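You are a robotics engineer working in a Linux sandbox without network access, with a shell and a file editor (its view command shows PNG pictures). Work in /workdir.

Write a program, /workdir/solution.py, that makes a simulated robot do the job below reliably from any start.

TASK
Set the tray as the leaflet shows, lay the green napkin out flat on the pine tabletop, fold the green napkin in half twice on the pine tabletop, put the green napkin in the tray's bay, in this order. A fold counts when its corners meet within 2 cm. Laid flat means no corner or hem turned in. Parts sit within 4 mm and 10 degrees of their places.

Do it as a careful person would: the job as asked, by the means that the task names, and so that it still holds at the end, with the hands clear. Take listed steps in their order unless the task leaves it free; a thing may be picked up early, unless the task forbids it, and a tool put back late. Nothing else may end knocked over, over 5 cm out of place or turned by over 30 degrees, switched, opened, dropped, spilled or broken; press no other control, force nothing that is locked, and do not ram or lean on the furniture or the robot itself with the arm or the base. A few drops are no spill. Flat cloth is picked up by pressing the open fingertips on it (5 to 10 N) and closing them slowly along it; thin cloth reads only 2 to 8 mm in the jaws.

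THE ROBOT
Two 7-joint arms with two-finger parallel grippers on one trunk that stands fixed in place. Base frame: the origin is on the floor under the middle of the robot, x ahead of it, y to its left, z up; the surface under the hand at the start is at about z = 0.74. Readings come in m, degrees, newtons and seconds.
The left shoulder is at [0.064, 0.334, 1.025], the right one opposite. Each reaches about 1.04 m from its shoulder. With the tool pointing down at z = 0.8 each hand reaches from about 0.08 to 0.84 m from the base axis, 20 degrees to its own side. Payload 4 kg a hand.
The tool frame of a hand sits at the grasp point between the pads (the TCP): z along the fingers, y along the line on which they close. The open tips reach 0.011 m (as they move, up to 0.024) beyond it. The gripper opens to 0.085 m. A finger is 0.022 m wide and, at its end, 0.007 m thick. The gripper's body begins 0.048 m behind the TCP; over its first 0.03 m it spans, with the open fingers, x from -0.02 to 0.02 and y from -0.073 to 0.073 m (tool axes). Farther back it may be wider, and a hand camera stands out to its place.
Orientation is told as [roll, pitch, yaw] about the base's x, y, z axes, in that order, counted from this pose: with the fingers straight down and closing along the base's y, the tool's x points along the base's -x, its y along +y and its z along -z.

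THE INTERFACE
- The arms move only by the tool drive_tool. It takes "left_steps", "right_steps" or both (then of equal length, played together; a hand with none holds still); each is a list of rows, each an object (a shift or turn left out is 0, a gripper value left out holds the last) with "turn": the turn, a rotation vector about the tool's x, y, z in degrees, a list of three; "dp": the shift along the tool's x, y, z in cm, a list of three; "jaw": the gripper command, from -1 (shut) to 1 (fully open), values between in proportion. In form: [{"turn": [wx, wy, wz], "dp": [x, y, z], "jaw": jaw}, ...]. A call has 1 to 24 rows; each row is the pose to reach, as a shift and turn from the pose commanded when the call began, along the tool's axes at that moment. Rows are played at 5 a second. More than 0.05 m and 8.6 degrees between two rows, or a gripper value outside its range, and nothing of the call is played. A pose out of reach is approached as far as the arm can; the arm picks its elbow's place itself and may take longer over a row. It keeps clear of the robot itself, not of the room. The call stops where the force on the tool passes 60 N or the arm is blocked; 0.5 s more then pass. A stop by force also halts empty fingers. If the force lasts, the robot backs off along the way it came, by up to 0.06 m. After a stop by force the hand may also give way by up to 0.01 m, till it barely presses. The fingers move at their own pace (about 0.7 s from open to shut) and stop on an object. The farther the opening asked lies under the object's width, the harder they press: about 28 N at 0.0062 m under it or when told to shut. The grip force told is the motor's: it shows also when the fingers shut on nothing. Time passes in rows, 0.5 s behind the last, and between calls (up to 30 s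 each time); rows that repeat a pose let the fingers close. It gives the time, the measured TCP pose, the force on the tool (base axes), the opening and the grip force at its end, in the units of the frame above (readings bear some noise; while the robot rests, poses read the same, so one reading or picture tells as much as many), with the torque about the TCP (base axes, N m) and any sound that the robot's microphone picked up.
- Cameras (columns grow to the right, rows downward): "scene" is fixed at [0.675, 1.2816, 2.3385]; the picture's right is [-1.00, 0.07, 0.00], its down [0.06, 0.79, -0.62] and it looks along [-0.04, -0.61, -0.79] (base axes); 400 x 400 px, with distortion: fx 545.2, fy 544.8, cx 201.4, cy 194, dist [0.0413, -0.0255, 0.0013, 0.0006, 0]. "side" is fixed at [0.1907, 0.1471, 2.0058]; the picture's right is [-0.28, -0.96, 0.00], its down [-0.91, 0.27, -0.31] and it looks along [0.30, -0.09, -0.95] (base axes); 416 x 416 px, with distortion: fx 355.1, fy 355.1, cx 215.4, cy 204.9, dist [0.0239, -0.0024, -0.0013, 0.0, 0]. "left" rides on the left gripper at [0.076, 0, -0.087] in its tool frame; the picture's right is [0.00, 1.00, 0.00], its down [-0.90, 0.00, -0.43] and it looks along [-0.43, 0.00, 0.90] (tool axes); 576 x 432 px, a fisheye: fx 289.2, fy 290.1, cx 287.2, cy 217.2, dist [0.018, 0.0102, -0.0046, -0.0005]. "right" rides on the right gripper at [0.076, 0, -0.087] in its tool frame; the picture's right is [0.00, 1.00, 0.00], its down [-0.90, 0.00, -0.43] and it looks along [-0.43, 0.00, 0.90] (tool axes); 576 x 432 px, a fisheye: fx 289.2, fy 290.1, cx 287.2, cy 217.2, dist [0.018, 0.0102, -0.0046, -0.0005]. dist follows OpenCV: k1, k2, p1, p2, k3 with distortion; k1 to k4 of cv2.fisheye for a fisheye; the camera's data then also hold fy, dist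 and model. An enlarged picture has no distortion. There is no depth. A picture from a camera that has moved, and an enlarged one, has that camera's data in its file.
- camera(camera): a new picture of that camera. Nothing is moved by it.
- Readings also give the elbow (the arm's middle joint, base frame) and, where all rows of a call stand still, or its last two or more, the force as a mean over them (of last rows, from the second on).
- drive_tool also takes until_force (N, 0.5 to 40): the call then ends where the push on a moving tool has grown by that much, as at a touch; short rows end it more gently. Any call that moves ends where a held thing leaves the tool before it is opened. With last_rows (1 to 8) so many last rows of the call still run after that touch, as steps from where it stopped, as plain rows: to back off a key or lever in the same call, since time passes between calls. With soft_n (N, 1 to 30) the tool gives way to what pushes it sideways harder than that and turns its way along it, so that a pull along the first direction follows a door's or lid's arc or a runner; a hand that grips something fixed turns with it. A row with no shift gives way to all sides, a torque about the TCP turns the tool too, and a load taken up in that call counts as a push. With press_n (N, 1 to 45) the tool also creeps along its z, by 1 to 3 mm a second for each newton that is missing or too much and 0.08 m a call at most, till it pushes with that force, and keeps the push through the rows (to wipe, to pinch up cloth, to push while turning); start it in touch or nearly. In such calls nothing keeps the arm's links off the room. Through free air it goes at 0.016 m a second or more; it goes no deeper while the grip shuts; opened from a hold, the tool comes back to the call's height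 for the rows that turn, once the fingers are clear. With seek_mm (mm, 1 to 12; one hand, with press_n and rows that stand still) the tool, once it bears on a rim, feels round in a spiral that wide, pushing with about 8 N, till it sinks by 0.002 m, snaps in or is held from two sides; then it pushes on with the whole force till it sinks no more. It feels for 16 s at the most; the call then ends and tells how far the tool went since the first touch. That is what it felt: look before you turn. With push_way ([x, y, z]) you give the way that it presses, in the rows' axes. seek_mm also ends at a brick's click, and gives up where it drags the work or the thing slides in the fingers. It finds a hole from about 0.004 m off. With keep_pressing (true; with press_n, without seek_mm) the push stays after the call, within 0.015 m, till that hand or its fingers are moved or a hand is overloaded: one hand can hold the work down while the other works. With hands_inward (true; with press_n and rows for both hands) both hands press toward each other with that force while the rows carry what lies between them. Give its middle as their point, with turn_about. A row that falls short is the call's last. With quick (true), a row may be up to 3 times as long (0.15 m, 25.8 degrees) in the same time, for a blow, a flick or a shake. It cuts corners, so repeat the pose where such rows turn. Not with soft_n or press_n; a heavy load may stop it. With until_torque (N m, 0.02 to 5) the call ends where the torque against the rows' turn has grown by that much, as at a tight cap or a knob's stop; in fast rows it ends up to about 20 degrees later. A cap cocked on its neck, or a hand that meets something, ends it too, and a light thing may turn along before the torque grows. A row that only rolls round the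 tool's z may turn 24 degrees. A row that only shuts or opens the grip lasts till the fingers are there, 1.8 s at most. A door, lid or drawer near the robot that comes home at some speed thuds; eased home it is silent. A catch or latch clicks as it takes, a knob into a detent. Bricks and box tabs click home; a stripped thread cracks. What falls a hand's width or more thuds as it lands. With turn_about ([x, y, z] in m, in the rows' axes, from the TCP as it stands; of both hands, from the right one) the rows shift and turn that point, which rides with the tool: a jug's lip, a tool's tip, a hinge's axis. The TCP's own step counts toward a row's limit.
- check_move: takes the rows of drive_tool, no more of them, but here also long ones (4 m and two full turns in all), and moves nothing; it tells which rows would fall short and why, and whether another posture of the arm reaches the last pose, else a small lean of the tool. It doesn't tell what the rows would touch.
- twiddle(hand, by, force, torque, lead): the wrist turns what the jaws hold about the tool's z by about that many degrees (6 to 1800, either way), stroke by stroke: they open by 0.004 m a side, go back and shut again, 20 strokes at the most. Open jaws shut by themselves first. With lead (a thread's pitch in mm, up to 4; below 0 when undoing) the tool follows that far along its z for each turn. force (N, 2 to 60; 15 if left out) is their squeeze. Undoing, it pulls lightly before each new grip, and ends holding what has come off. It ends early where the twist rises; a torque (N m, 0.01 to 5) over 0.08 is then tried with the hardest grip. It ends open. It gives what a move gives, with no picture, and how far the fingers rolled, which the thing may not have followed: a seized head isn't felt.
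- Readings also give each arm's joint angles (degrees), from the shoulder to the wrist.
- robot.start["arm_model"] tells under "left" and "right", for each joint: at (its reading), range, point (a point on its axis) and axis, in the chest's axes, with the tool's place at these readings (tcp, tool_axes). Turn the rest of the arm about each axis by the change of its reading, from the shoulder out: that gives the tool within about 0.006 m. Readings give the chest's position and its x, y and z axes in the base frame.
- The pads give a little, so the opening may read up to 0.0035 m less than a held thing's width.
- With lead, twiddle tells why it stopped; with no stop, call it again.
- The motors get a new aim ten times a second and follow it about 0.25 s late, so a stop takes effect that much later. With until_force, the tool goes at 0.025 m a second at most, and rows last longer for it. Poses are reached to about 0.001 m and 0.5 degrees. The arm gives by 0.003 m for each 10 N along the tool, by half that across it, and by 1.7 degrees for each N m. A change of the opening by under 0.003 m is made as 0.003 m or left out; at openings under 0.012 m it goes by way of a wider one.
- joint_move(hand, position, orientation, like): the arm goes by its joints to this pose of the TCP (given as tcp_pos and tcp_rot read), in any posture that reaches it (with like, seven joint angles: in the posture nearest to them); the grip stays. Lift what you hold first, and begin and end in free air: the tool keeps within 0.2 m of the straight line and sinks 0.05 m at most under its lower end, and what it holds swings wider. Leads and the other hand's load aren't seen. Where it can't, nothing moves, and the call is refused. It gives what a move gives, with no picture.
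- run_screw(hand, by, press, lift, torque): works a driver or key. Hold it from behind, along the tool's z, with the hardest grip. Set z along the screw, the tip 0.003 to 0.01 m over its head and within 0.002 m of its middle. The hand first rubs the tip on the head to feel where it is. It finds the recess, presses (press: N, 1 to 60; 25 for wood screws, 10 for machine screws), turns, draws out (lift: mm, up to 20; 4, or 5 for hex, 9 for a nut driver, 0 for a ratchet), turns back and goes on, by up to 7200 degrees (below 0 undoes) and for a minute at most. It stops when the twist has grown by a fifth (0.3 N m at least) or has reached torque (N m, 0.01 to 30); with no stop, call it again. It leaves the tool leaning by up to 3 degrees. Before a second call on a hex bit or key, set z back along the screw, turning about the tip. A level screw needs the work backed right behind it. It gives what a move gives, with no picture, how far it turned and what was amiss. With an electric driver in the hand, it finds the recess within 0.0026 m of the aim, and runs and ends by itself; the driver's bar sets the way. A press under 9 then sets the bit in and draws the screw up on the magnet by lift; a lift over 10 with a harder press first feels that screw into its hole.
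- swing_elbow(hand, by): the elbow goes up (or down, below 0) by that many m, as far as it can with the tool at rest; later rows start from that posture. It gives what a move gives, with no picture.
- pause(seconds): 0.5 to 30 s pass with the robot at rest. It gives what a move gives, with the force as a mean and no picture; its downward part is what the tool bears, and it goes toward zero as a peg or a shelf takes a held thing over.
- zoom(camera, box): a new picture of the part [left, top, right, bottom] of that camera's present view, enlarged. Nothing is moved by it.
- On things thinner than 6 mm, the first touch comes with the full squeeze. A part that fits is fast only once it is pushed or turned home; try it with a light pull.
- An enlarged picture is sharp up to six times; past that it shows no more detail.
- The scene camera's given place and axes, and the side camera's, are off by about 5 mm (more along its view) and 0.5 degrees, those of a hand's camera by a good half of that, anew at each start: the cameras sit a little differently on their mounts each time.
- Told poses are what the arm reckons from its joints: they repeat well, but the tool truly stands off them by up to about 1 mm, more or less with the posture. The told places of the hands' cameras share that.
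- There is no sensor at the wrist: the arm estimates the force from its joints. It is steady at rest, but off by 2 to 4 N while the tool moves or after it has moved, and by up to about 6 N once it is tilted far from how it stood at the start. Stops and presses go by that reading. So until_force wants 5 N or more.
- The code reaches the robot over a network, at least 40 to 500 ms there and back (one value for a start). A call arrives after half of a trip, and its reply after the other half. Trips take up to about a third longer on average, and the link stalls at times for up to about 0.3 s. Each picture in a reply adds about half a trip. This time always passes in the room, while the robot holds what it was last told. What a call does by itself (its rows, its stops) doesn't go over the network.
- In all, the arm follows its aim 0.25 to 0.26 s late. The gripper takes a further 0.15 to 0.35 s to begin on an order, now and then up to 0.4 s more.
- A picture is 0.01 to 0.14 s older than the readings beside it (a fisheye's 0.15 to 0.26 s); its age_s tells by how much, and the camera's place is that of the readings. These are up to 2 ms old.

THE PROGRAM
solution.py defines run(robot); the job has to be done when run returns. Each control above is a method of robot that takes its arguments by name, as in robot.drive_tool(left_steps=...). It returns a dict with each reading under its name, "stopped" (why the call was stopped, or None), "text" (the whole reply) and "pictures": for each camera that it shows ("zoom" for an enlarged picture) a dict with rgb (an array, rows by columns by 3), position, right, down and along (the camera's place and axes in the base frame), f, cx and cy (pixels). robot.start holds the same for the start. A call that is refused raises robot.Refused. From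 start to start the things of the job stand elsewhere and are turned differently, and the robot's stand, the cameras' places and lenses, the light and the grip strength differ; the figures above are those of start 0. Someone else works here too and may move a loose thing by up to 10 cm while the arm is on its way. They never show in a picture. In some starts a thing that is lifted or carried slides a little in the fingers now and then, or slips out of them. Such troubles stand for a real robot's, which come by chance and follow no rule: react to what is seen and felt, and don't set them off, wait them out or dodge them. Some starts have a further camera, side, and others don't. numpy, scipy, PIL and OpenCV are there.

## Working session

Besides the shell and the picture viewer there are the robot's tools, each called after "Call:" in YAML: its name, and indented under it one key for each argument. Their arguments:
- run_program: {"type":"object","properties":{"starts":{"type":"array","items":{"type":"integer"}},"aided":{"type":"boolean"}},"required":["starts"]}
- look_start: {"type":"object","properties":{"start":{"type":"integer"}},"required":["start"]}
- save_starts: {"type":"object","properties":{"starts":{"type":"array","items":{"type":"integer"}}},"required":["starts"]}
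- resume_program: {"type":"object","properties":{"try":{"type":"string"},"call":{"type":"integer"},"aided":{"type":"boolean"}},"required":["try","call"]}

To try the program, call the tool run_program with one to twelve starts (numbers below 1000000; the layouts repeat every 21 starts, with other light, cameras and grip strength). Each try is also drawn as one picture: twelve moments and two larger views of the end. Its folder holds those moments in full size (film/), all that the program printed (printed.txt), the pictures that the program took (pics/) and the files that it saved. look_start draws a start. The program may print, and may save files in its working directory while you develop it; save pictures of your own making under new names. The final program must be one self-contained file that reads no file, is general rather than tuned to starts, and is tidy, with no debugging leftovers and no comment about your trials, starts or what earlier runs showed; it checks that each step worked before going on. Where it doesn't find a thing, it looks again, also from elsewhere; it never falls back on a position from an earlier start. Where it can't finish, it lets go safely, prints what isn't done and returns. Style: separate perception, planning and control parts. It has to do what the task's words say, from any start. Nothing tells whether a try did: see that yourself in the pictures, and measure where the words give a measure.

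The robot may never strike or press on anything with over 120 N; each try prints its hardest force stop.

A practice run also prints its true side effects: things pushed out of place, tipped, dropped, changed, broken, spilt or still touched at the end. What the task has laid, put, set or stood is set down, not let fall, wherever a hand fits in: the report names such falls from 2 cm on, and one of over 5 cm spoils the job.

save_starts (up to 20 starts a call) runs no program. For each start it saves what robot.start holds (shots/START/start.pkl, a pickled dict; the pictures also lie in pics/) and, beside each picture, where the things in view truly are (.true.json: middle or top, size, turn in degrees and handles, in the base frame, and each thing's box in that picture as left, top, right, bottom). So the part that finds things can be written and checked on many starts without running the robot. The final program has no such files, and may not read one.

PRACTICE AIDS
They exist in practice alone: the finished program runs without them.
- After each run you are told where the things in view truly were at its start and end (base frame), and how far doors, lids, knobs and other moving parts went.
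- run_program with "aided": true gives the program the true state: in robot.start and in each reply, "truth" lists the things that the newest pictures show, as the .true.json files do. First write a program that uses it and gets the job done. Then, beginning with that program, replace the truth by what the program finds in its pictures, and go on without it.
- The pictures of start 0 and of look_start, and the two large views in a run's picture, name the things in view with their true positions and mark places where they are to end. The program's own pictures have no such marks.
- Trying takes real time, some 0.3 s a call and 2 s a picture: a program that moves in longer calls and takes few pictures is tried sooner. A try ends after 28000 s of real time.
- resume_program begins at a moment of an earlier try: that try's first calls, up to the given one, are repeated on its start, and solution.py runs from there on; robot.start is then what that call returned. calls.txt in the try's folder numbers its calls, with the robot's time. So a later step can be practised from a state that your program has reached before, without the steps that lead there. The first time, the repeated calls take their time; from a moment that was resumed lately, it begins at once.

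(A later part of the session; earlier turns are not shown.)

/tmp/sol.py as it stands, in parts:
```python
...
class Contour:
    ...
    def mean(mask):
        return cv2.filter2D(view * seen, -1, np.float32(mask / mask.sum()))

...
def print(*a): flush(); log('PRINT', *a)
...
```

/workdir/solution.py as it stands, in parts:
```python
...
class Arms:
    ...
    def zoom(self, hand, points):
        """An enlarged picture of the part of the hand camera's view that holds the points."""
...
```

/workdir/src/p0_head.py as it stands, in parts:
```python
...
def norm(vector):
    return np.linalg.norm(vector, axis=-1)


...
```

Call:
run_program:
  starts: [2406,2407,2408,2409,2410,2411,2412,2413,2414,2416]

```text
start 2406: the program ran to its end; ended at 758 s after 340 calls; force stops 0; side effects: none; picture: runs/062_start2406/film.png
truly, at the start (base frame, m): copper cup middle [0.52, -0.454, 0.76], turned -143.0 degrees; copper cup middle [0.72, -0.371, 0.76], turned -10.0 degrees; salt shaker middle [0.535, -0.534, 0.769], turned 126.0 degrees; pepper shaker middle [0.333, -0.546, 0.769], turned -28.0 degrees; mini white pumpkin middle [0.335, -0.467, 0.76], turned 98.0 degrees; mini orange pumpkin middle [0.428, -0.431, 0.761], turned -106.0 degrees; thanks card middle [0.657, -0.466, 0.776], turned -90.0 degrees; votive candle middle [0.443, -0.577, 0.774], turned 81.0 degrees; votive candle middle [0.351, -0.399, 0.774], turned 75.0 degrees; green napkin middle [0.473, 0.181, 0.74], its own corners [[0.312, 0.381, 0.741], [0.277, 0.03, 0.741], [0.625, -0.012, 0.741], [0.661, 0.339, 0.741]], 100% lying open; pine tabletop top [0.59, -0.05, 0.74], turned -90.0 degrees; tray's bay top [0.434, -0.22, 0.748], turned -90.0 degrees; card block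 middle [0.657, -0.466, 0.748], turned -90.0 degrees; tray leaflet middle [0.799, -0.1, 0.873], turned -90.0 degrees; guest tray middle [0.495, -0.22, 0.753], turned -90.0 degrees
truly, at the end (base frame, m): copper cup middle [0.633, -0.146, 0.776], turned -142.0 degrees; copper cup middle [0.633, -0.293, 0.776], turned -10.0 degrees; salt shaker middle [0.575, -0.14, 0.785], turned 125.0 degrees; pepper shaker middle [0.575, -0.3, 0.785], turned -29.0 degrees; mini white pumpkin middle [0.575, -0.194, 0.776], turned -91.0 degrees; mini orange pumpkin middle [0.574, -0.246, 0.777], turned -90.0 degrees; thanks card middle [0.637, -0.219, 0.786], turned -90.0 degrees; votive candle middle [0.633, -0.294, 0.794], turned 81.0 degrees; votive candle middle [0.633, -0.147, 0.794], turned 75.0 degrees; green napkin middle [0.43, -0.222, 0.752], its own corners [[0.343, -0.147, 0.752], [0.344, -0.149, 0.751], [0.335, -0.145, 0.75], [0.35, -0.153, 0.754]], 26% lying open; pine tabletop top [0.59, -0.05, 0.74], turned -90.0 degrees; tray's bay top [0.434, -0.22, 0.748], turned -90.0 degrees; guest tray middle [0.495, -0.22, 0.753], turned -90.0 degrees; tray leaflet middle [0.799, -0.1, 0.873], turned -90.0 degrees

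start 2407: the program ran to its end; ended at 670 s after 333 calls; force stops 0; side effects: none; picture: runs/062_start2407/film.png
truly, at the start (base frame, m): copper cup middle [0.784, -0.321, 0.76], turned -102.0 degrees; copper cup middle [0.621, -0.323, 0.76], turned -176.0 degrees; salt shaker middle [0.567, -0.222, 0.769], turned -25.0 degrees; pepper shaker middle [0.4, -0.276, 0.769], turned -156.0 degrees; mini white pumpkin middle [0.394, -0.371, 0.76], turned 72.0 degrees; mini orange pumpkin middle [0.468, -0.265, 0.761], turned -83.0 degrees; thanks card middle [0.784, -0.198, 0.776], turned -126.0 degrees; votive candle middle [0.537, -0.283, 0.774], turned -179.0 degrees; votive candle middle [0.698, -0.379, 0.774], turned -86.0 degrees; green napkin middle [0.503, 0.274, 0.74], its own corners [[0.378, 0.499, 0.741], [0.296, 0.158, 0.717], [0.621, 0.059, 0.741], [0.715, 0.399, 0.741]], 100% lying open; pine tabletop top [0.64, 0.1, 0.74], turned -90.0 degrees; tray's bay top [0.484, -0.07, 0.748], turned -90.0 degrees; guest tray middle [0.545, -0.07, 0.753], turned -90.0 degrees; card block middle [0.784, -0.198, 0.748], turned -126.0 degrees
truly, at the end (base frame, m): copper cup middle [0.683, -0.144, 0.776], turned -102.0 degrees; copper cup middle [0.683, 0.004, 0.776], turned -176.0 degrees; salt shaker middle [0.626, 0.01, 0.785], turned -25.0 degrees; pepper shaker middle [0.625, -0.15, 0.785], turned -156.0 degrees; mini white pumpkin middle [0.625, -0.043, 0.776], turned -90.0 degrees; mini orange pumpkin middle [0.624, -0.097, 0.777], turned -91.0 degrees; thanks card middle [0.684, -0.07, 0.786], turned -90.0 degrees; votive candle middle [0.684, 0.004, 0.794], turned -179.0 degrees; votive candle middle [0.683, -0.144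, 0.794], turned -86.0 degrees; green napkin middle [0.486, -0.066, 0.752], its own corners [[0.393, 0.01, 0.751], [0.397, -0.003, 0.75], [0.393, 0.006, 0.75], [0.394, -0.001, 0.752]], 26% lying open; pine tabletop top [0.64, 0.1, 0.74], turned -90.0 degrees; tray's bay top [0.484, -0.07, 0.748], turned -90.0 degrees; guest tray middle [0.545, -0.07, 0.753], turned -90.0 degrees; card block middle [0.784, -0.198, 0.748], turned -126.0 degrees

start 2408: the program ran to its end; ended at 788 s after 333 calls; force stops 0; side effects: none; picture: runs/062_start2408/film.png
truly, at the start (base frame, m): copper cup middle [0.823, -0.339, 0.76], turned 17.0 degrees; copper cup middle [0.668, -0.323, 0.76], turned -154.0 degrees; salt shaker middle [0.458, -0.374, 0.769], turned 165.0 degrees; pepper shaker middle [0.538, -0.406, 0.769], turned 18.0 degrees; mini white pumpkin middle [0.583, -0.314, 0.76], turned -145.0 degrees; mini orange pumpkin middle [0.517, -0.301, 0.761], turned -81.0 degrees; thanks card middle [0.749, -0.302, 0.776], turned -96.0 degrees; votive candle middle [0.462, -0.507, 0.774], turned 23.0 degrees; votive candle middle [0.672, -0.415, 0.774], turned 179.0 degrees; green napkin middle [0.616, 0.219, 0.74], its own corners [[0.488, 0.442, 0.741], [0.399, 0.1, 0.741], [0.737, 0.006, 0.741], [0.826, 0.347, 0.741]], 100% lying open; pine tabletop top [0.69, 0.05, 0.74], turned -90.0 degrees; tray's bay top [0.534, -0.12, 0.748], turned -90.0 degrees; guest tray middle [0.595, -0.12, 0.753], turned -90.0 degrees; card block middle [0.749, -0.302, 0.748], turned -96.0 degrees
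truly, at the end (base frame, m): copper cup middle [0.733, -0.195, 0.776], turned 17.0 degrees; copper cup middle [0.733, -0.047, 0.776], turned -154.0 degrees; salt shaker middle [0.675, -0.04, 0.785], turned -174.0 degrees; pepper shaker middle [0.675, -0.2, 0.785], turned 18.0 degrees; mini white pumpkin middle [0.674, -0.093, 0.776], turned -88.0 degrees; mini orange pumpkin middle [0.674, -0.147, 0.777], turned -90.0 degrees; thanks card middle [0.737, -0.121, 0.786], turned -90.0 degrees; votive candle middle [0.734, -0.047, 0.794], turned 22.0 degrees; votive candle middle [0.733, -0.194, 0.794], turned 179.0 degrees; green napkin middle [0.53, -0.121, 0.754], its own corners [[0.441, -0.053, 0.754], [0.451, -0.049, 0.753], [0.441, -0.047, 0.754], [0.447, -0.054, 0.754]], 25% lying open; pine tabletop top [0.69, 0.05, 0.74], turned -90.0 degrees; tray's bay top [0.534, -0.12, 0.748], turned -90.0 degrees; guest tray middle [0.595, -0.12, 0.753], turned -90.0 degrees; card block middle [0.749, -0.302, 0.748], turned -96.0 degrees; tray leaflet middle [0.893, -0.025, 0.873], turned -91.0 degrees

start 2409: the program ran to its end; ended at 681 s after 347 calls; force stops 0; side effects: none; picture: runs/062_start2409/film.png
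truly, at the start (base frame, m): copper cup middle [0.393, -0.367, 0.76], turned 88.0 degrees; copper cup middle [0.576, -0.309, 0.76], turned 65.0 degrees; salt shaker middle [0.407, -0.25, 0.769], turned -78.0 degrees; pepper shaker middle [0.601, -0.432, 0.769], turned -162.0 degrees; mini white pumpkin middle [0.467, -0.413, 0.76], turned -144.0 degrees; mini orange pumpkin middle [0.499, -0.249, 0.761], turned -95.0 degrees; thanks card middle [0.749, -0.31, 0.776], turned -109.0 degrees; votive candle middle [0.862, -0.257, 0.774], turned -27.0 degrees; votive candle middle [0.738, -0.436, 0.774], turned -114.0 degrees; green napkin middle [0.552, 0.316, 0.74], its own corners [[0.379, 0.506, 0.741], [0.366, 0.153, 0.741], [0.717, 0.134, 0.741], [0.729, 0.487, 0.741]], 100% lying open; pine tabletop top [0.64, 0.1, 0.74], turned -90.0 degrees; tray's bay top [0.484, -0.07, 0.748], turned -90.0 degrees; guest tray middle [0.545, -0.07, 0.753], turned -90.0 degrees; card block middle [0.749, -0.31, 0.748], turned -109.0 degrees; tray leaflet middle [0.849, 0.05, 0.873], turned -90.0 degrees
truly, at the end (base frame, m): copper cup middle [0.683, 0.004, 0.776], turned 178.0 degrees; copper cup middle [0.684, -0.144, 0.776], turned 65.0 degrees; salt shaker middle [0.626, 0.01, 0.785], turned -77.0 degrees; pepper shaker middle [0.625, -0.151, 0.785], turned -162.0 degrees; mini white pumpkin middle [0.625, -0.043, 0.776], turned -88.0 degrees; mini orange pumpkin middle [0.624, -0.097, 0.777], turned -90.0 degrees; thanks card middle [0.687, -0.071, 0.786], turned -90.0 degrees; votive candle middle [0.684, -0.145, 0.794], turned -27.0 degrees; votive candle middle [0.684, 0.003, 0.794], turned -84.0 degrees; green napkin middle [0.483, -0.071, 0.752], its own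 corners [[0.393, 0.011, 0.753], [0.398, -0.003, 0.751], [0.393, 0.004, 0.749], [0.402, 0.001, 0.753]], 26% lying open; pine tabletop top [0.64, 0.1, 0.74], turned -90.0 degrees; tray's bay top [0.484, -0.07, 0.748], turned -90.0 degrees; guest tray middle [0.545, -0.07, 0.753], turned -90.0 degrees; card block middle [0.749, -0.31, 0.748], turned -108.0 degrees; tray leaflet middle [0.849, 0.05, 0.873], turned -90.0 degrees

start 2410: the program ran to its end; ended at 676 s after 323 calls; force stops 0; side effects: none; picture: runs/062_start2410/film.png
truly, at the start (base frame, m): copper cup middle [0.711, -0.3, 0.76], turned -128.0 degrees; copper cup middle [0.347, -0.411, 0.76], turned -74.0 degrees; salt shaker middle [0.569, -0.274, 0.769], turned 119.0 degrees; pepper shaker middle [0.33, -0.316, 0.769], turned 64.0 degrees; mini white pumpkin middle [0.612, -0.423, 0.76], turned -25.0 degrees; mini orange pumpkin middle [0.409, -0.23, 0.761], turned -112.0 degrees; thanks card middle [0.646, -0.284, 0.776], turned -90.0 degrees; votive candle middle [0.466, -0.305, 0.774], turned 120.0 degrees; votive candle middle [0.454, -0.43, 0.774], turned 77.0 degrees; green napkin middle [0.483, 0.231, 0.741], its own corners [[0.34, 0.444, 0.741], [0.275, 0.097, 0.741], [0.617, 0.045, 0.77], [0.684, 0.372, 0.741]], 100% lying open; pine tabletop top [0.59, 0.1, 0.74], turned -90.0 degrees; tray's bay top [0.434, -0.07, 0.748], turned -90.0 degrees; card block middle [0.646, -0.284, 0.748], turned -90.0 degrees; guest tray middle [0.495, -0.07, 0.753], turned -90.0 degrees; tray leaflet middle [0.799, 0.05, 0.873], turned -90.0 degrees
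truly, at the end (base frame, m): copper cup middle [0.633, -0.143, 0.776], turned -128.0 degrees; copper cup middle [0.633, 0.005, 0.776], turned -74.0 degrees; salt shaker middle [0.575, 0.01, 0.785], turned 120.0 degrees; pepper shaker middle [0.576, -0.151, 0.785], turned 64.0 degrees; mini white pumpkin middle [0.574, -0.043, 0.776], turned -89.0 degrees; mini orange pumpkin middle [0.574, -0.096, 0.777], turned -89.0 degrees; thanks card middle [0.637, -0.07, 0.786], turned -91.0 degrees; votive candle middle [0.633, -0.143, 0.794], turned 120.0 degrees; votive candle middle [0.634, 0.004, 0.794], turned 77.0 degrees; green napkin middle [0.427, -0.067, 0.752], its own corners [[0.344, 0.013, 0.754], [0.346, 0.0, 0.753], [0.328, -0.002, 0.751], [0.354, 0.006, 0.754]], 26% lying open; pine tabletop top [0.59, 0.1, 0.74], turned -90.0 degrees; tray's bay top [0.434, -0.07, 0.748], turned -90.0 degrees; guest tray middle [0.495, -0.07, 0.753], turned -90.0 degrees; card block middle [0.645, -0.283, 0.748], turned -90.0 degrees; tray leaflet middle [0.799, 0.05, 0.873], turned -90.0 degrees

start 2411: the program ran to its end; ended at 674 s after 321 calls; force stops 0; side effects: none; picture: runs/062_start2411/film.png
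truly, at the start (base frame, m): copper cup middle [0.58, -0.318, 0.76], turned -48.0 degrees; copper cup middle [0.535, -0.409, 0.76], turned 91.0 degrees; salt shaker middle [0.496, -0.314, 0.769], turned -69.0 degrees; pepper shaker middle [0.403, -0.427, 0.769], turned 131.0 degrees; mini white pumpkin middle [0.777, -0.303, 0.76], turned 150.0 degrees; mini orange pumpkin middle [0.569, -0.244, 0.761], turned -74.0 degrees; thanks card middle [0.696, -0.289, 0.776], turned -114.0 degrees; votive candle middle [0.864, -0.252, 0.774], turned -70.0 degrees; votive candle middle [0.394, -0.341, 0.774], turned 41.0 degrees; green napkin middle [0.487, 0.292, 0.74], its own corners [[0.295, 0.435, 0.707], [0.344, 0.089, 0.741], [0.689, 0.152, 0.741], [0.62, 0.498, 0.741]], 100% lying open; pine tabletop top [0.64, 0.1, 0.74], turned -90.0 degrees; tray's bay top [0.484, -0.07, 0.748], turned -90.0 degrees; guest tray middle [0.545, -0.07, 0.753], turned -90.0 degrees; card block middle [0.696, -0.289, 0.748], turned -114.0 degrees; tray leaflet middle [0.849, 0.05, 0.873], turned -90.0 degrees
truly, at the end (base frame, m): copper cup middle [0.684, -0.144, 0.776], turned -48.0 degrees; copper cup middle [0.683, 0.005, 0.776], turned 96.0 degrees; salt shaker middle [0.625, 0.01, 0.785], turned -62.0 degrees; pepper shaker middle [0.626, -0.151, 0.785], turned 131.0 degrees; mini white pumpkin middle [0.625, -0.043, 0.776], turned -90.0 degrees; mini orange pumpkin middle [0.624, -0.097, 0.777], turned -90.0 degrees; thanks card middle [0.687, -0.07, 0.786], turned -90.0 degrees; votive candle middle [0.684, -0.144, 0.794], turned -70.0 degrees; votive candle middle [0.683, 0.004, 0.794], turned -9.0 degrees; green napkin middle [0.478, -0.078, 0.753], its own corners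 [[0.393, -0.007, 0.751], [0.388, -0.011, 0.75], [0.387, -0.005, 0.749], [0.399, -0.01, 0.752]], 25% lying open; pine tabletop top [0.64, 0.1, 0.74], turned -90.0 degrees; tray's bay top [0.484, -0.07, 0.748], turned -90.0 degrees; guest tray middle [0.545, -0.07, 0.753], turned -90.0 degrees; card block middle [0.695, -0.289, 0.748], turned -114.0 degrees; tray leaflet middle [0.849, 0.05, 0.873], turned -90.0 degrees

start 2412: the program ran to its end; ended at 705 s after 329 calls; force stops 0; side effects: none; picture: runs/062_start2412/film.png
truly, at the start (base frame, m): copper cup middle [0.638, -0.241, 0.76], turned -69.0 degrees; copper cup middle [0.703, -0.386, 0.76], turned 73.0 degrees; salt shaker middle [0.474, -0.324, 0.769], turned 88.0 degrees; pepper shaker middle [0.625, -0.308, 0.769], turned 128.0 degrees; mini white pumpkin middle [0.602, -0.414, 0.76], turned 115.0 degrees; mini orange pumpkin middle [0.524, -0.243, 0.761], turned -82.0 degrees; thanks card middle [0.806, -0.31, 0.776], turned -88.0 degrees; votive candle middle [0.884, -0.233, 0.774], turned 67.0 degrees; votive candle middle [0.528, -0.446, 0.774], turned -59.0 degrees; green napkin middle [0.617, 0.316, 0.74], its own corners [[0.391, 0.434, 0.73], [0.499, 0.098, 0.741], [0.835, 0.201, 0.741], [0.724, 0.537, 0.741]], 100% lying open; pine tabletop top [0.74, 0.1, 0.74], turned -90.0 degrees; tray's bay top [0.584, -0.07, 0.748], turned -90.0 degrees; guest tray middle [0.645, -0.07, 0.753], turned -90.0 degrees; card block middle [0.806, -0.31, 0.748], turned -88.0 degrees
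truly, at the end (base frame, m): copper cup middle [0.783, 0.004, 0.776], turned -89.0 degrees; copper cup middle [0.783, -0.145, 0.776], turned 72.0 degrees; salt shaker middle [0.725, 0.012, 0.785], turned 68.0 degrees; pepper shaker middle [0.724, -0.151, 0.785], turned 130.0 degrees; mini white pumpkin middle [0.725, -0.043, 0.776], turned -89.0 degrees; mini orange pumpkin middle [0.724, -0.097, 0.777], turned -93.0 degrees; thanks card middle [0.787, -0.07, 0.786], turned -90.0 degrees; votive candle middle [0.783, -0.145, 0.794], turned 66.0 degrees; votive candle middle [0.783, 0.004, 0.794], turned 21.0 degrees; green napkin middle [0.582, -0.074, 0.752], its own corners [[0.491, 0.011, 0.749], [0.493, -0.007, 0.75], [0.494, 0.001, 0.749], [0.501, -0.002, 0.753]], 27% lying open; pine tabletop top [0.74, 0.1, 0.74], turned -90.0 degrees; tray's bay top [0.584, -0.07, 0.748], turned -90.0 degrees; guest tray middle [0.645, -0.07, 0.753], turned -90.0 degrees; card block middle [0.806, -0.31, 0.748], turned -88.0 degrees; tray leaflet middle [0.949, 0.05, 0.873], turned -90.0 degrees

start 2413: the program ran to its end; ended at 791 s after 337 calls; force stops 0; side effects: none; picture: runs/062_start2413/film.png
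truly, at the start (base frame, m): copper cup middle [0.791, -0.226, 0.76], turned 154.0 degrees; copper cup middle [0.557, -0.357, 0.76], turned -96.0 degrees; salt shaker middle [0.382, -0.438, 0.769], turned -52.0 degrees; pepper shaker middle [0.405, -0.257, 0.769], turned 165.0 degrees; mini white pumpkin middle [0.456, -0.379, 0.76], turned -69.0 degrees; mini orange pumpkin middle [0.474, -0.301, 0.761], turned -79.0 degrees; thanks card middle [0.688, -0.255, 0.776], turned -51.0 degrees; votive candle middle [0.389, -0.314, 0.774], turned -90.0 degrees; votive candle middle [0.75, -0.395, 0.774], turned -143.0 degrees; green napkin middle [0.547, 0.24, 0.741], its own corners [[0.432, 0.469, 0.741], [0.324, 0.133, 0.741], [0.654, 0.045, 0.777], [0.764, 0.355, 0.741]], 100% lying open; pine tabletop top [0.64, 0.1, 0.74], turned -90.0 degrees; tray's bay top [0.484, -0.07, 0.748], turned -90.0 degrees; guest tray middle [0.545, -0.07, 0.753], turned -90.0 degrees; tray leaflet middle [0.842, 0.037, 0.873], turned -91.0 degrees; card block middle [0.688, -0.255, 0.748], turned -51.0 degrees
truly, at the end (base frame, m): copper cup middle [0.684, -0.144, 0.776], turned -176.0 degrees; copper cup middle [0.683, 0.004, 0.776], turned -96.0 degrees; salt shaker middle [0.625, 0.01, 0.785], turned -52.0 degrees; pepper shaker middle [0.626, -0.15, 0.785], turned 164.0 degrees; mini white pumpkin middle [0.625, -0.043, 0.776], turned -88.0 degrees; mini orange pumpkin middle [0.624, -0.096, 0.777], turned -90.0 degrees; thanks card middle [0.687, -0.07, 0.786], turned -90.0 degrees; votive candle middle [0.683, 0.004, 0.794], turned -140.0 degrees; votive candle middle [0.684, -0.143, 0.794], turned -143.0 degrees; green napkin middle [0.479, -0.072, 0.752], its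 own corners [[0.392, 0.008, 0.755], [0.391, -0.003, 0.753], [0.389, 0.005, 0.749], [0.398, -0.003, 0.754]], 26% lying open; pine tabletop top [0.64, 0.1, 0.74], turned -90.0 degrees; tray's bay top [0.484, -0.07, 0.748], turned -90.0 degrees; guest tray middle [0.545, -0.07, 0.753], turned -90.0 degrees; card block middle [0.688, -0.255, 0.748], turned -51.0 degrees; tray leaflet middle [0.842, 0.037, 0.873], turned -91.0 degrees

start 2414: the program ran to its end; ended at 604 s after 312 calls; force stops 0; side effects: none; picture: runs/062_start2414/film.png
truly, at the start (base frame, m): copper cup middle [0.573, -0.331, 0.76], turned 1.0 degrees; copper cup middle [0.757, -0.292, 0.76], turned -137.0 degrees; salt shaker middle [0.609, -0.273, 0.769], turned -99.0 degrees; pepper shaker middle [0.381, -0.467, 0.769], turned -22.0 degrees; mini white pumpkin middle [0.546, -0.43, 0.76], turned 47.0 degrees; mini orange pumpkin middle [0.444, -0.281, 0.761], turned -120.0 degrees; thanks card middle [0.668, -0.37, 0.776], turned -96.0 degrees; votive candle middle [0.453, -0.359, 0.774], turned 74.0 degrees; votive candle middle [0.379, -0.393, 0.774], turned -136.0 degrees; green napkin middle [0.499, 0.213, 0.74], its own corners [[0.297, 0.371, 0.735], [0.344, 0.021, 0.741], [0.692, 0.062, 0.741], [0.645, 0.411, 0.741]], 100% lying open; pine tabletop top [0.64, 0.05, 0.74], turned -90.0 degrees; tray's bay top [0.484, -0.12, 0.748], turned -90.0 degrees; guest tray middle [0.545, -0.12, 0.753], turned -90.0 degrees; card block middle [0.668, -0.37, 0.748], turned -96.0 degrees
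truly, at the end (base frame, m): copper cup middle [0.684, -0.046, 0.776], turned 2.0 degrees; copper cup middle [0.683, -0.194, 0.776], turned -137.0 degrees; salt shaker middle [0.625, -0.04, 0.785], turned -99.0 degrees; pepper shaker middle [0.625, -0.2, 0.785], turned -23.0 degrees; mini white pumpkin middle [0.625, -0.093, 0.776], turned -90.0 degrees; mini orange pumpkin middle [0.624, -0.147, 0.777], turned -90.0 degrees; thanks card middle [0.687, -0.12, 0.786], turned -90.0 degrees; votive candle middle [0.684, -0.194, 0.794], turned 77.0 degrees; votive candle middle [0.684, -0.046, 0.794], turned -135.0 degrees; green napkin middle [0.484, -0.117, 0.752], its own corners [[0.394, -0.041, 0.751], [0.404, -0.047, 0.75], [0.387, -0.044, 0.749], [0.405, -0.042, 0.754]], 26% lying open; pine tabletop top [0.64, 0.05, 0.74], turned -90.0 degrees; tray's bay top [0.484, -0.12, 0.748], turned -90.0 degrees; guest tray middle [0.545, -0.12, 0.753], turned -90.0 degrees; card block middle [0.668, -0.37, 0.748], turned -96.0 degrees; tray leaflet middle [0.84, 0.008, 0.873], turned -89.0 degrees

start 2416: the program ran to its end; ended at 691 s after 345 calls; force stops 0; side effects: none; picture: runs/062_start2416/film.png
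truly, at the start (base frame, m): copper cup middle [0.538, -0.326, 0.76], turned -163.0 degrees; copper cup middle [0.67, -0.308, 0.76], turned -92.0 degrees; salt shaker middle [0.78, -0.417, 0.769], turned 62.0 degrees; pepper shaker middle [0.64, -0.226, 0.769], turned -43.0 degrees; mini white pumpkin middle [0.563, -0.245, 0.76], turned 74.0 degrees; mini orange pumpkin middle [0.453, -0.255, 0.761], turned -104.0 degrees; thanks card middle [0.784, -0.288, 0.776], turned -87.0 degrees; votive candle middle [0.454, -0.333, 0.774], turned 83.0 degrees; votive candle middle [0.469, -0.428, 0.774], turned 79.0 degrees; green napkin middle [0.61, 0.215, 0.741], its own corners [[0.467, 0.428, 0.741], [0.403, 0.08, 0.741], [0.747, 0.048, 0.781], [0.81, 0.354, 0.744]], 100% lying open; pine tabletop top [0.69, 0.1, 0.74], turned -90.0 degrees; tray's bay top [0.534, -0.07, 0.748], turned -90.0 degrees; guest tray middle [0.595, -0.07, 0.753], turned -90.0 degrees; tray leaflet middle [0.895, 0.105, 0.873], turned -90.0 degrees; card block middle [0.784, -0.288, 0.748], turned -87.0 degrees
truly, at the end (base frame, m): copper cup middle [0.733, 0.004, 0.776], turned -173.0 degrees; copper cup middle [0.732, -0.144, 0.776], turned -93.0 degrees; salt shaker middle [0.675, 0.01, 0.785], turned 62.0 degrees; pepper shaker middle [0.675, -0.15, 0.785], turned -44.0 degrees; mini white pumpkin middle [0.676, -0.043, 0.776], turned -89.0 degrees; mini orange pumpkin middle [0.674, -0.096, 0.777], turned -90.0 degrees; thanks card middle [0.737, -0.071, 0.786], turned -90.0 degrees; votive candle middle [0.733, 0.004, 0.794], turned 53.0 degrees; votive candle middle [0.732, -0.145, 0.794], turned 69.0 degrees; green napkin middle [0.531, -0.07, 0.751], its own corners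 [[0.445, 0.003, 0.752], [0.445, -0.001, 0.75], [0.439, 0.007, 0.749], [0.443, -0.006, 0.752]], 27% lying open; pine tabletop top [0.69, 0.1, 0.74], turned -90.0 degrees; tray's bay top [0.534, -0.07, 0.748], turned -90.0 degrees; guest tray middle [0.595, -0.07, 0.753], turned -90.0 degrees; card block middle [0.784, -0.288, 0.748], turned -87.0 degrees; tray leaflet middle [0.895, 0.105, 0.873], turned -90.0 degrees
```

```bash
cd /workdir; for d in runs/062_*; do echo "$d: $(cat $d/printed.txt | head -3) zooms $(grep -c zoom $d/calls.txt) cams $(grep -c 'camera' $d/calls.txt)"; done; cat > dev/t127.py <<'EOF'
import numpy as np
E={2406:[[343,-147,752],[344,-149,751],[335,-145,750],[350,-153,754]],2407:[[393,10,751],[397,-3,750],[393,6,750],[394,-1,752]],2408:[[441,-53,754],[451,-49,753],[441,-47,754],[447,-54,754]],2409:[[393,11,753],[398,-3,751],[393,4,749],[402,1,753]],2410:[[344,13,754],[346,0,753],[328,-2,751],[354,6,754]],2411:[[393,-7,751],[388,-11,750],[387,-5,749],[399,-10,752]],2412:[[491,11,749],[493,-7,750],[494,1,749],[501,-2,753]],2413:[[392,8,755],[391,-3,753],[389,5,749],[398,-3,754]],2414:[[394,-41,751],[404,-47,750],[387,-44,749],[405,-42,754]],2416:[[445,3,752],[445,-1,750],[439,7,749],[443,-6,752]]}
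R=[]
for k,C in E.items():
    C=np.array(C,float); print(k,round(np.linalg.norm(C[:,None]-C,axis=-1).max(),1),(C-C[2])[:,:2].tolist()); R.append((C-C[2])[:,:2])
print(np.mean(R,0).round(1).tolist(),np.std(R,0).round(1).tolist())
EOF
python dev/t127.py; ls runs/062_start2410/pics | grep png | tail -22
```

```text
runs/062_start2406:  zooms 45 cams 25
runs/062_start2407:  zooms 44 cams 25
runs/062_start2408:  zooms 45 cams 25
runs/062_start2409:  zooms 49 cams 24
runs/062_start2410:  zooms 44 cams 24
runs/062_start2411:  zooms 46 cams 23
runs/062_start2412:  zooms 45 cams 22
runs/062_start2413:  zooms 44 cams 25
runs/062_start2414:  zooms 45 cams 22
runs/062_start2416:  zooms 53 cams 24
2406 17.5 [[8.0, -2.0], [9.0, -4.0], [0.0, 0.0], [15.0, -8.0]]
2407 13.6 [[0.0, 4.0], [4.0, -9.0], [0.0, 0.0], [1.0, -7.0]]
2408 10.8 [[0.0, -6.0], [10.0, -2.0], [0.0, 0.0], [6.0, -7.0]]
2409 15.0 [[0.0, 7.0], [5.0, -7.0], [0.0, 0.0], [9.0, -3.0]]
2410 27.4 [[16.0, 15.0], [18.0, 2.0], [0.0, 0.0], [26.0, 8.0]]
2411 13.3 [[6.0, -2.0], [1.0, -6.0], [0.0, 0.0], [12.0, -5.0]]
2412 18.1 [[-3.0, 10.0], [-1.0, -8.0], [0.0, 0.0], [7.0, -3.0]]
2413 13.0 [[3.0, 3.0], [2.0, -8.0], [0.0, 0.0], [9.0, -8.0]]
2414 18.8 [[7.0, 3.0], [17.0, -3.0], [0.0, 0.0], [18.0, 2.0]]
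2416 13.9 [[6.0, -4.0], [6.0, -8.0], [0.0, 0.0], [4.0, -13.0]]
[[4.3, 2.8], [7.1, -5.3], [0.0, 0.0], [10.7, -4.4]] [[5.2, 6.2], [6.1, 3.3], [0.0, 0.0], [7.0, 5.6]]
225_zoom.png
232_zoom.png
237_left.png
239_left.png
249_left.png
259_left.png
269_left.png
273_left.png
274_right.png
281_left.png
282_right.png
293_left.png
299_left.png
307_left.png
311_left.png
318_left.png
329_left.png
336_left.png
338_right.png
347_left.png
352_left.png
369_right.png
```

```bash
cd /workdir; python - <<'EOF'
import cv2,glob,numpy as np
rows=[]
for d in ('062_start2410','061_start2395'):
    fs=sorted(glob.glob('runs/%s/pics/*.png'%d))[-7:]
    print([f.split('/')[-1] for f in fs])
    ims=[]
    for f in (fs[0],fs[1],fs[2],fs[4],fs[5],fs[6]):
        im=cv2.imread(f); cv2.putText(im,d[-4:]+' '+f.split('/')[-1],(5,25),0,.8,(0,255,255),2); ims.append(im)
    rows+= [np.hstack(ims[:3]),np.hstack(ims[3:])]
cv2.imwrite('dev/a.png',np.vstack(rows))
EOF
```

```text
['318_left.png', '329_left.png', '336_left.png', '338_right.png', '347_left.png', '352_left.png', '369_right.png']
['315_left.png', '327_left.png', '333_left.png', '335_right.png', '343_left.png', '348_left.png', '365_right.png']
```

View /workdir/dev/a.png

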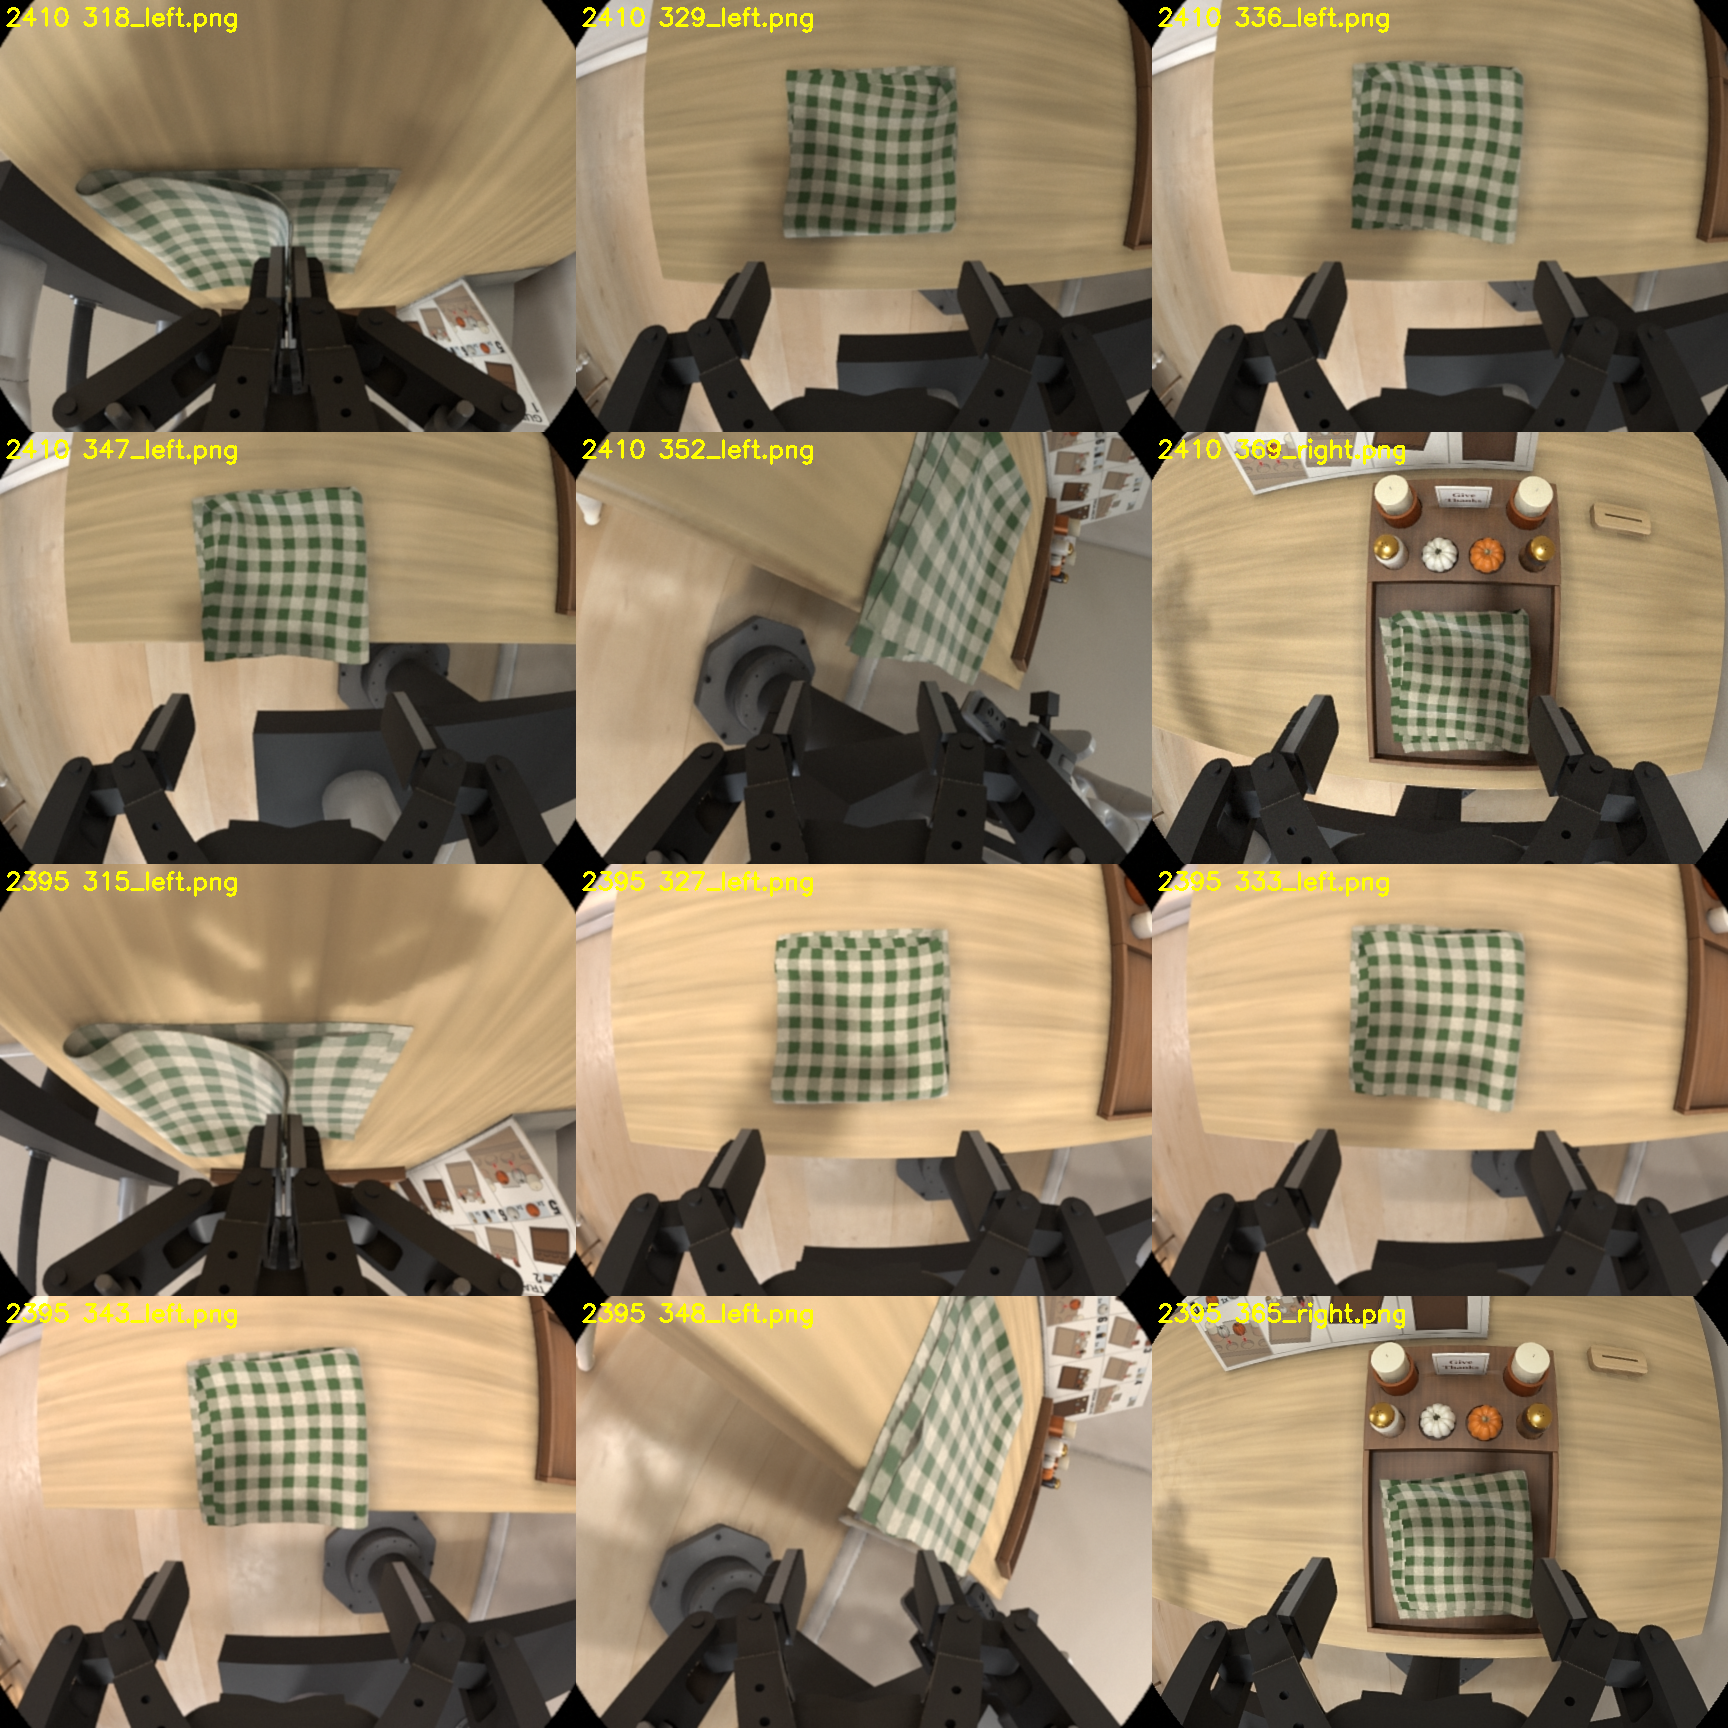

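```bash
cd /workdir; python - <<'EOF'
import cv2,glob,numpy as np
ims=[]
for d in ('062_start2409','062_start2416'):
    fs=sorted(glob.glob('runs/%s/pics/*zoom.png'%d))[3:]
    part=[]
    for f in fs:
        im=cv2.resize(cv2.imread(f),(150,150),interpolation=cv2.INTER_AREA); cv2.putText(im,d[-2:]+':'+f.split('/')[-1][:3],(3,14),0,.5,(0,255,255),1); part.append(im)
    part+=[np.zeros((150,150,3),np.uint8)]*(-len(part)%13); ims+=part
cv2.imwrite('dev/a.png',np.vstack([np.hstack(ims[i:i+13]) for i in range(0,len(ims),13)]))
EOF
cmp solution.py runs/062_start2416/solution.py && echo "solution.py is the version that was tried"; grep -nE "open\(|pickle|truth|imwrite|np\.(save|load)|TODO" solution.py; grep -n "print(" solution.py; grep -nE "^\s*#" solution.py
```

```text
solution.py is the version that was tried
2015:            print(f'The {hand} hand could not be taken clear: {trouble}.')
2030:            print(f'Stopped because {trouble}. Not done: {", ".join(name for name, _ in steps[index:])}.')
15:# ======================================================================================================
16:# The robot and the things of the job
17:# ======================================================================================================
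199:# ======================================================================================================
200:# Perception
201:# ======================================================================================================
202:# Things are told from the table by their tint, the logarithms of red over green and of green over blue,
203:# which neither the wood's grain nor shadows change much. Tints are counted from the table's own.
800:# ======================================================================================================
801:# Planning
802:# ======================================================================================================
803:# A pose is [x, y, z, heading, lean x, lean y]: the TCP, the direction of the camera's side of the hand, and
804:# how far the wrist leans from upright toward +x and +y.
1160:# The napkin is moved about under pressing fingertips. To be lifted, its near hem is slid just over the table's
1161:# edge, where the fingers take it by its faces; they then turn it upright and lay it over.
1281:# ======================================================================================================
1282:# Control
1283:# ======================================================================================================
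```

View /workdir/dev/a.png

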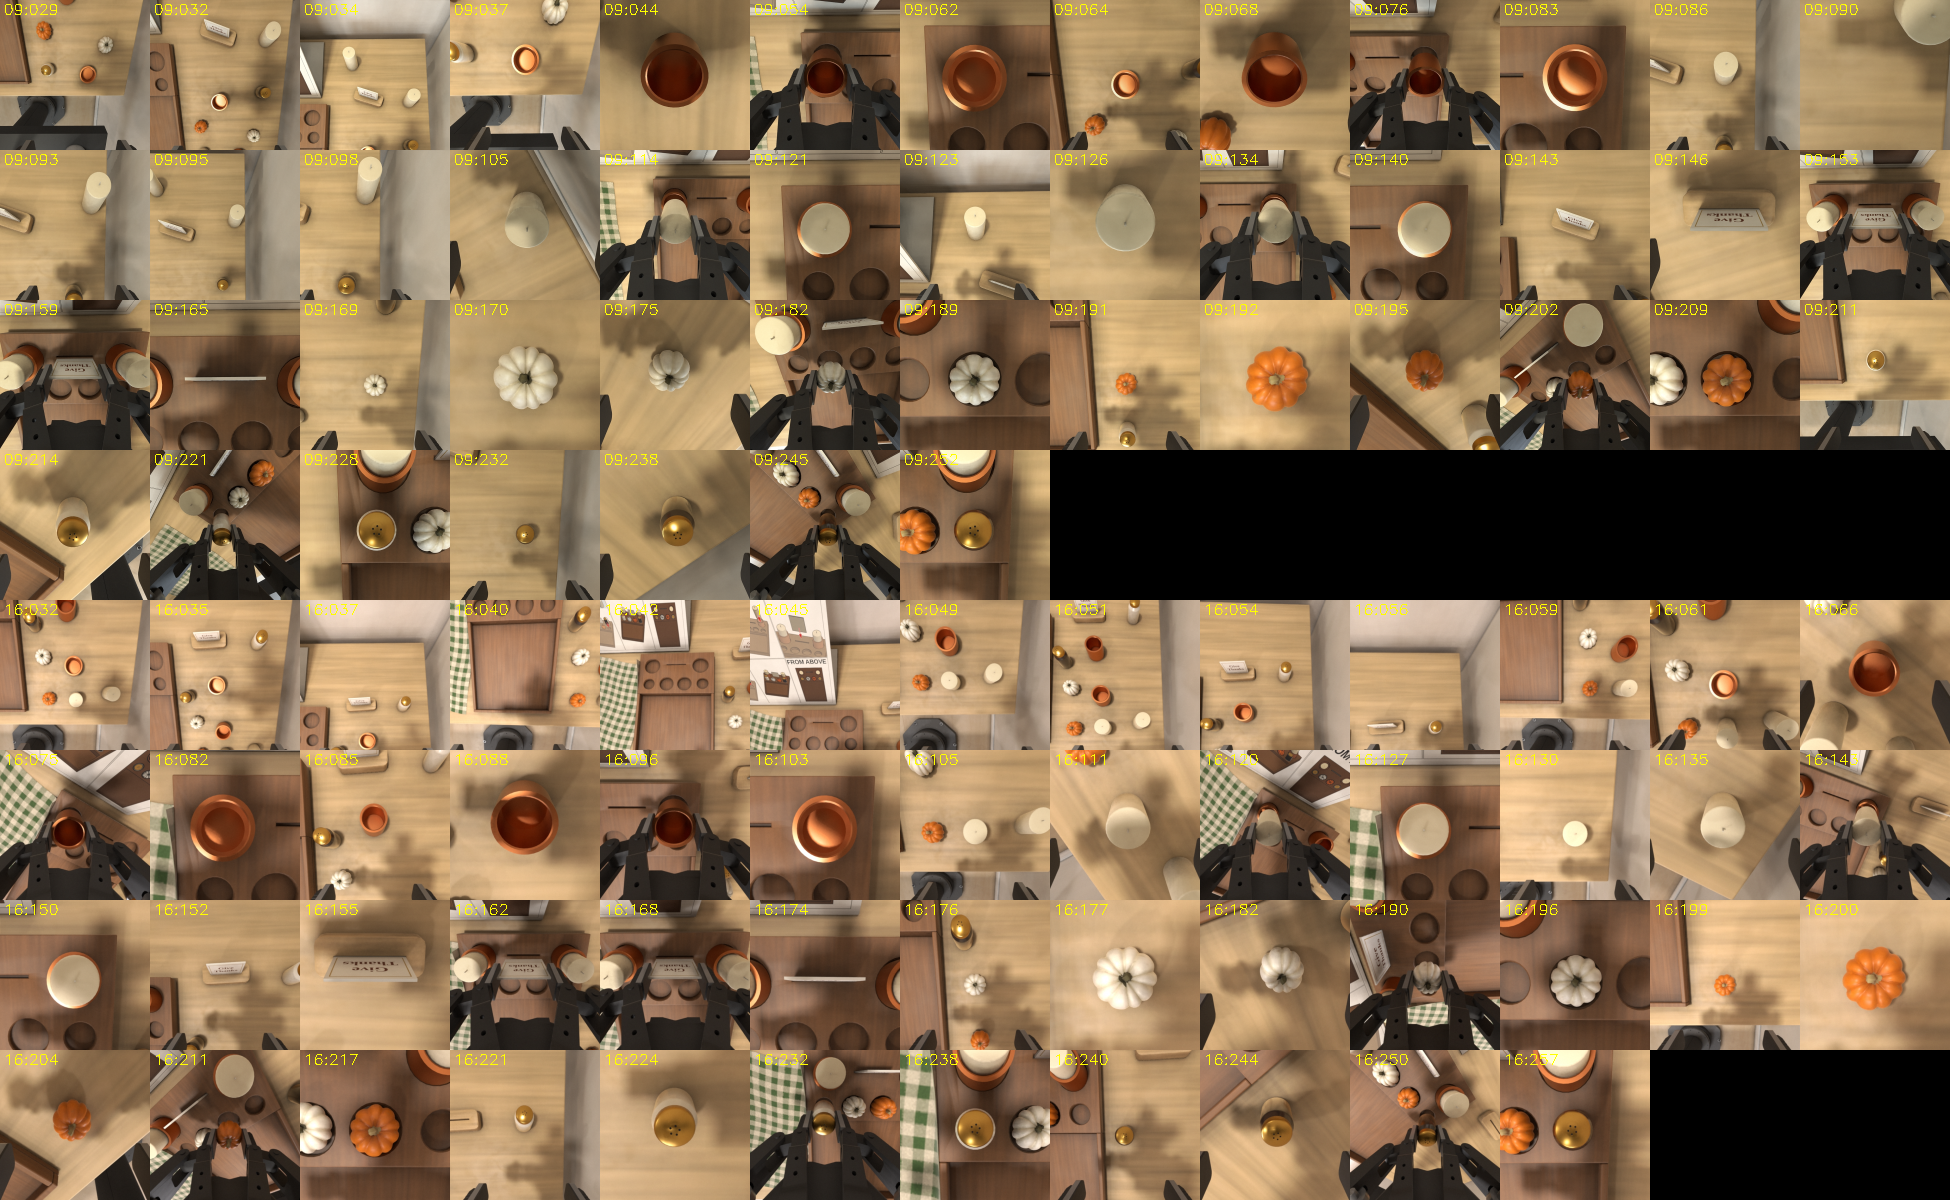

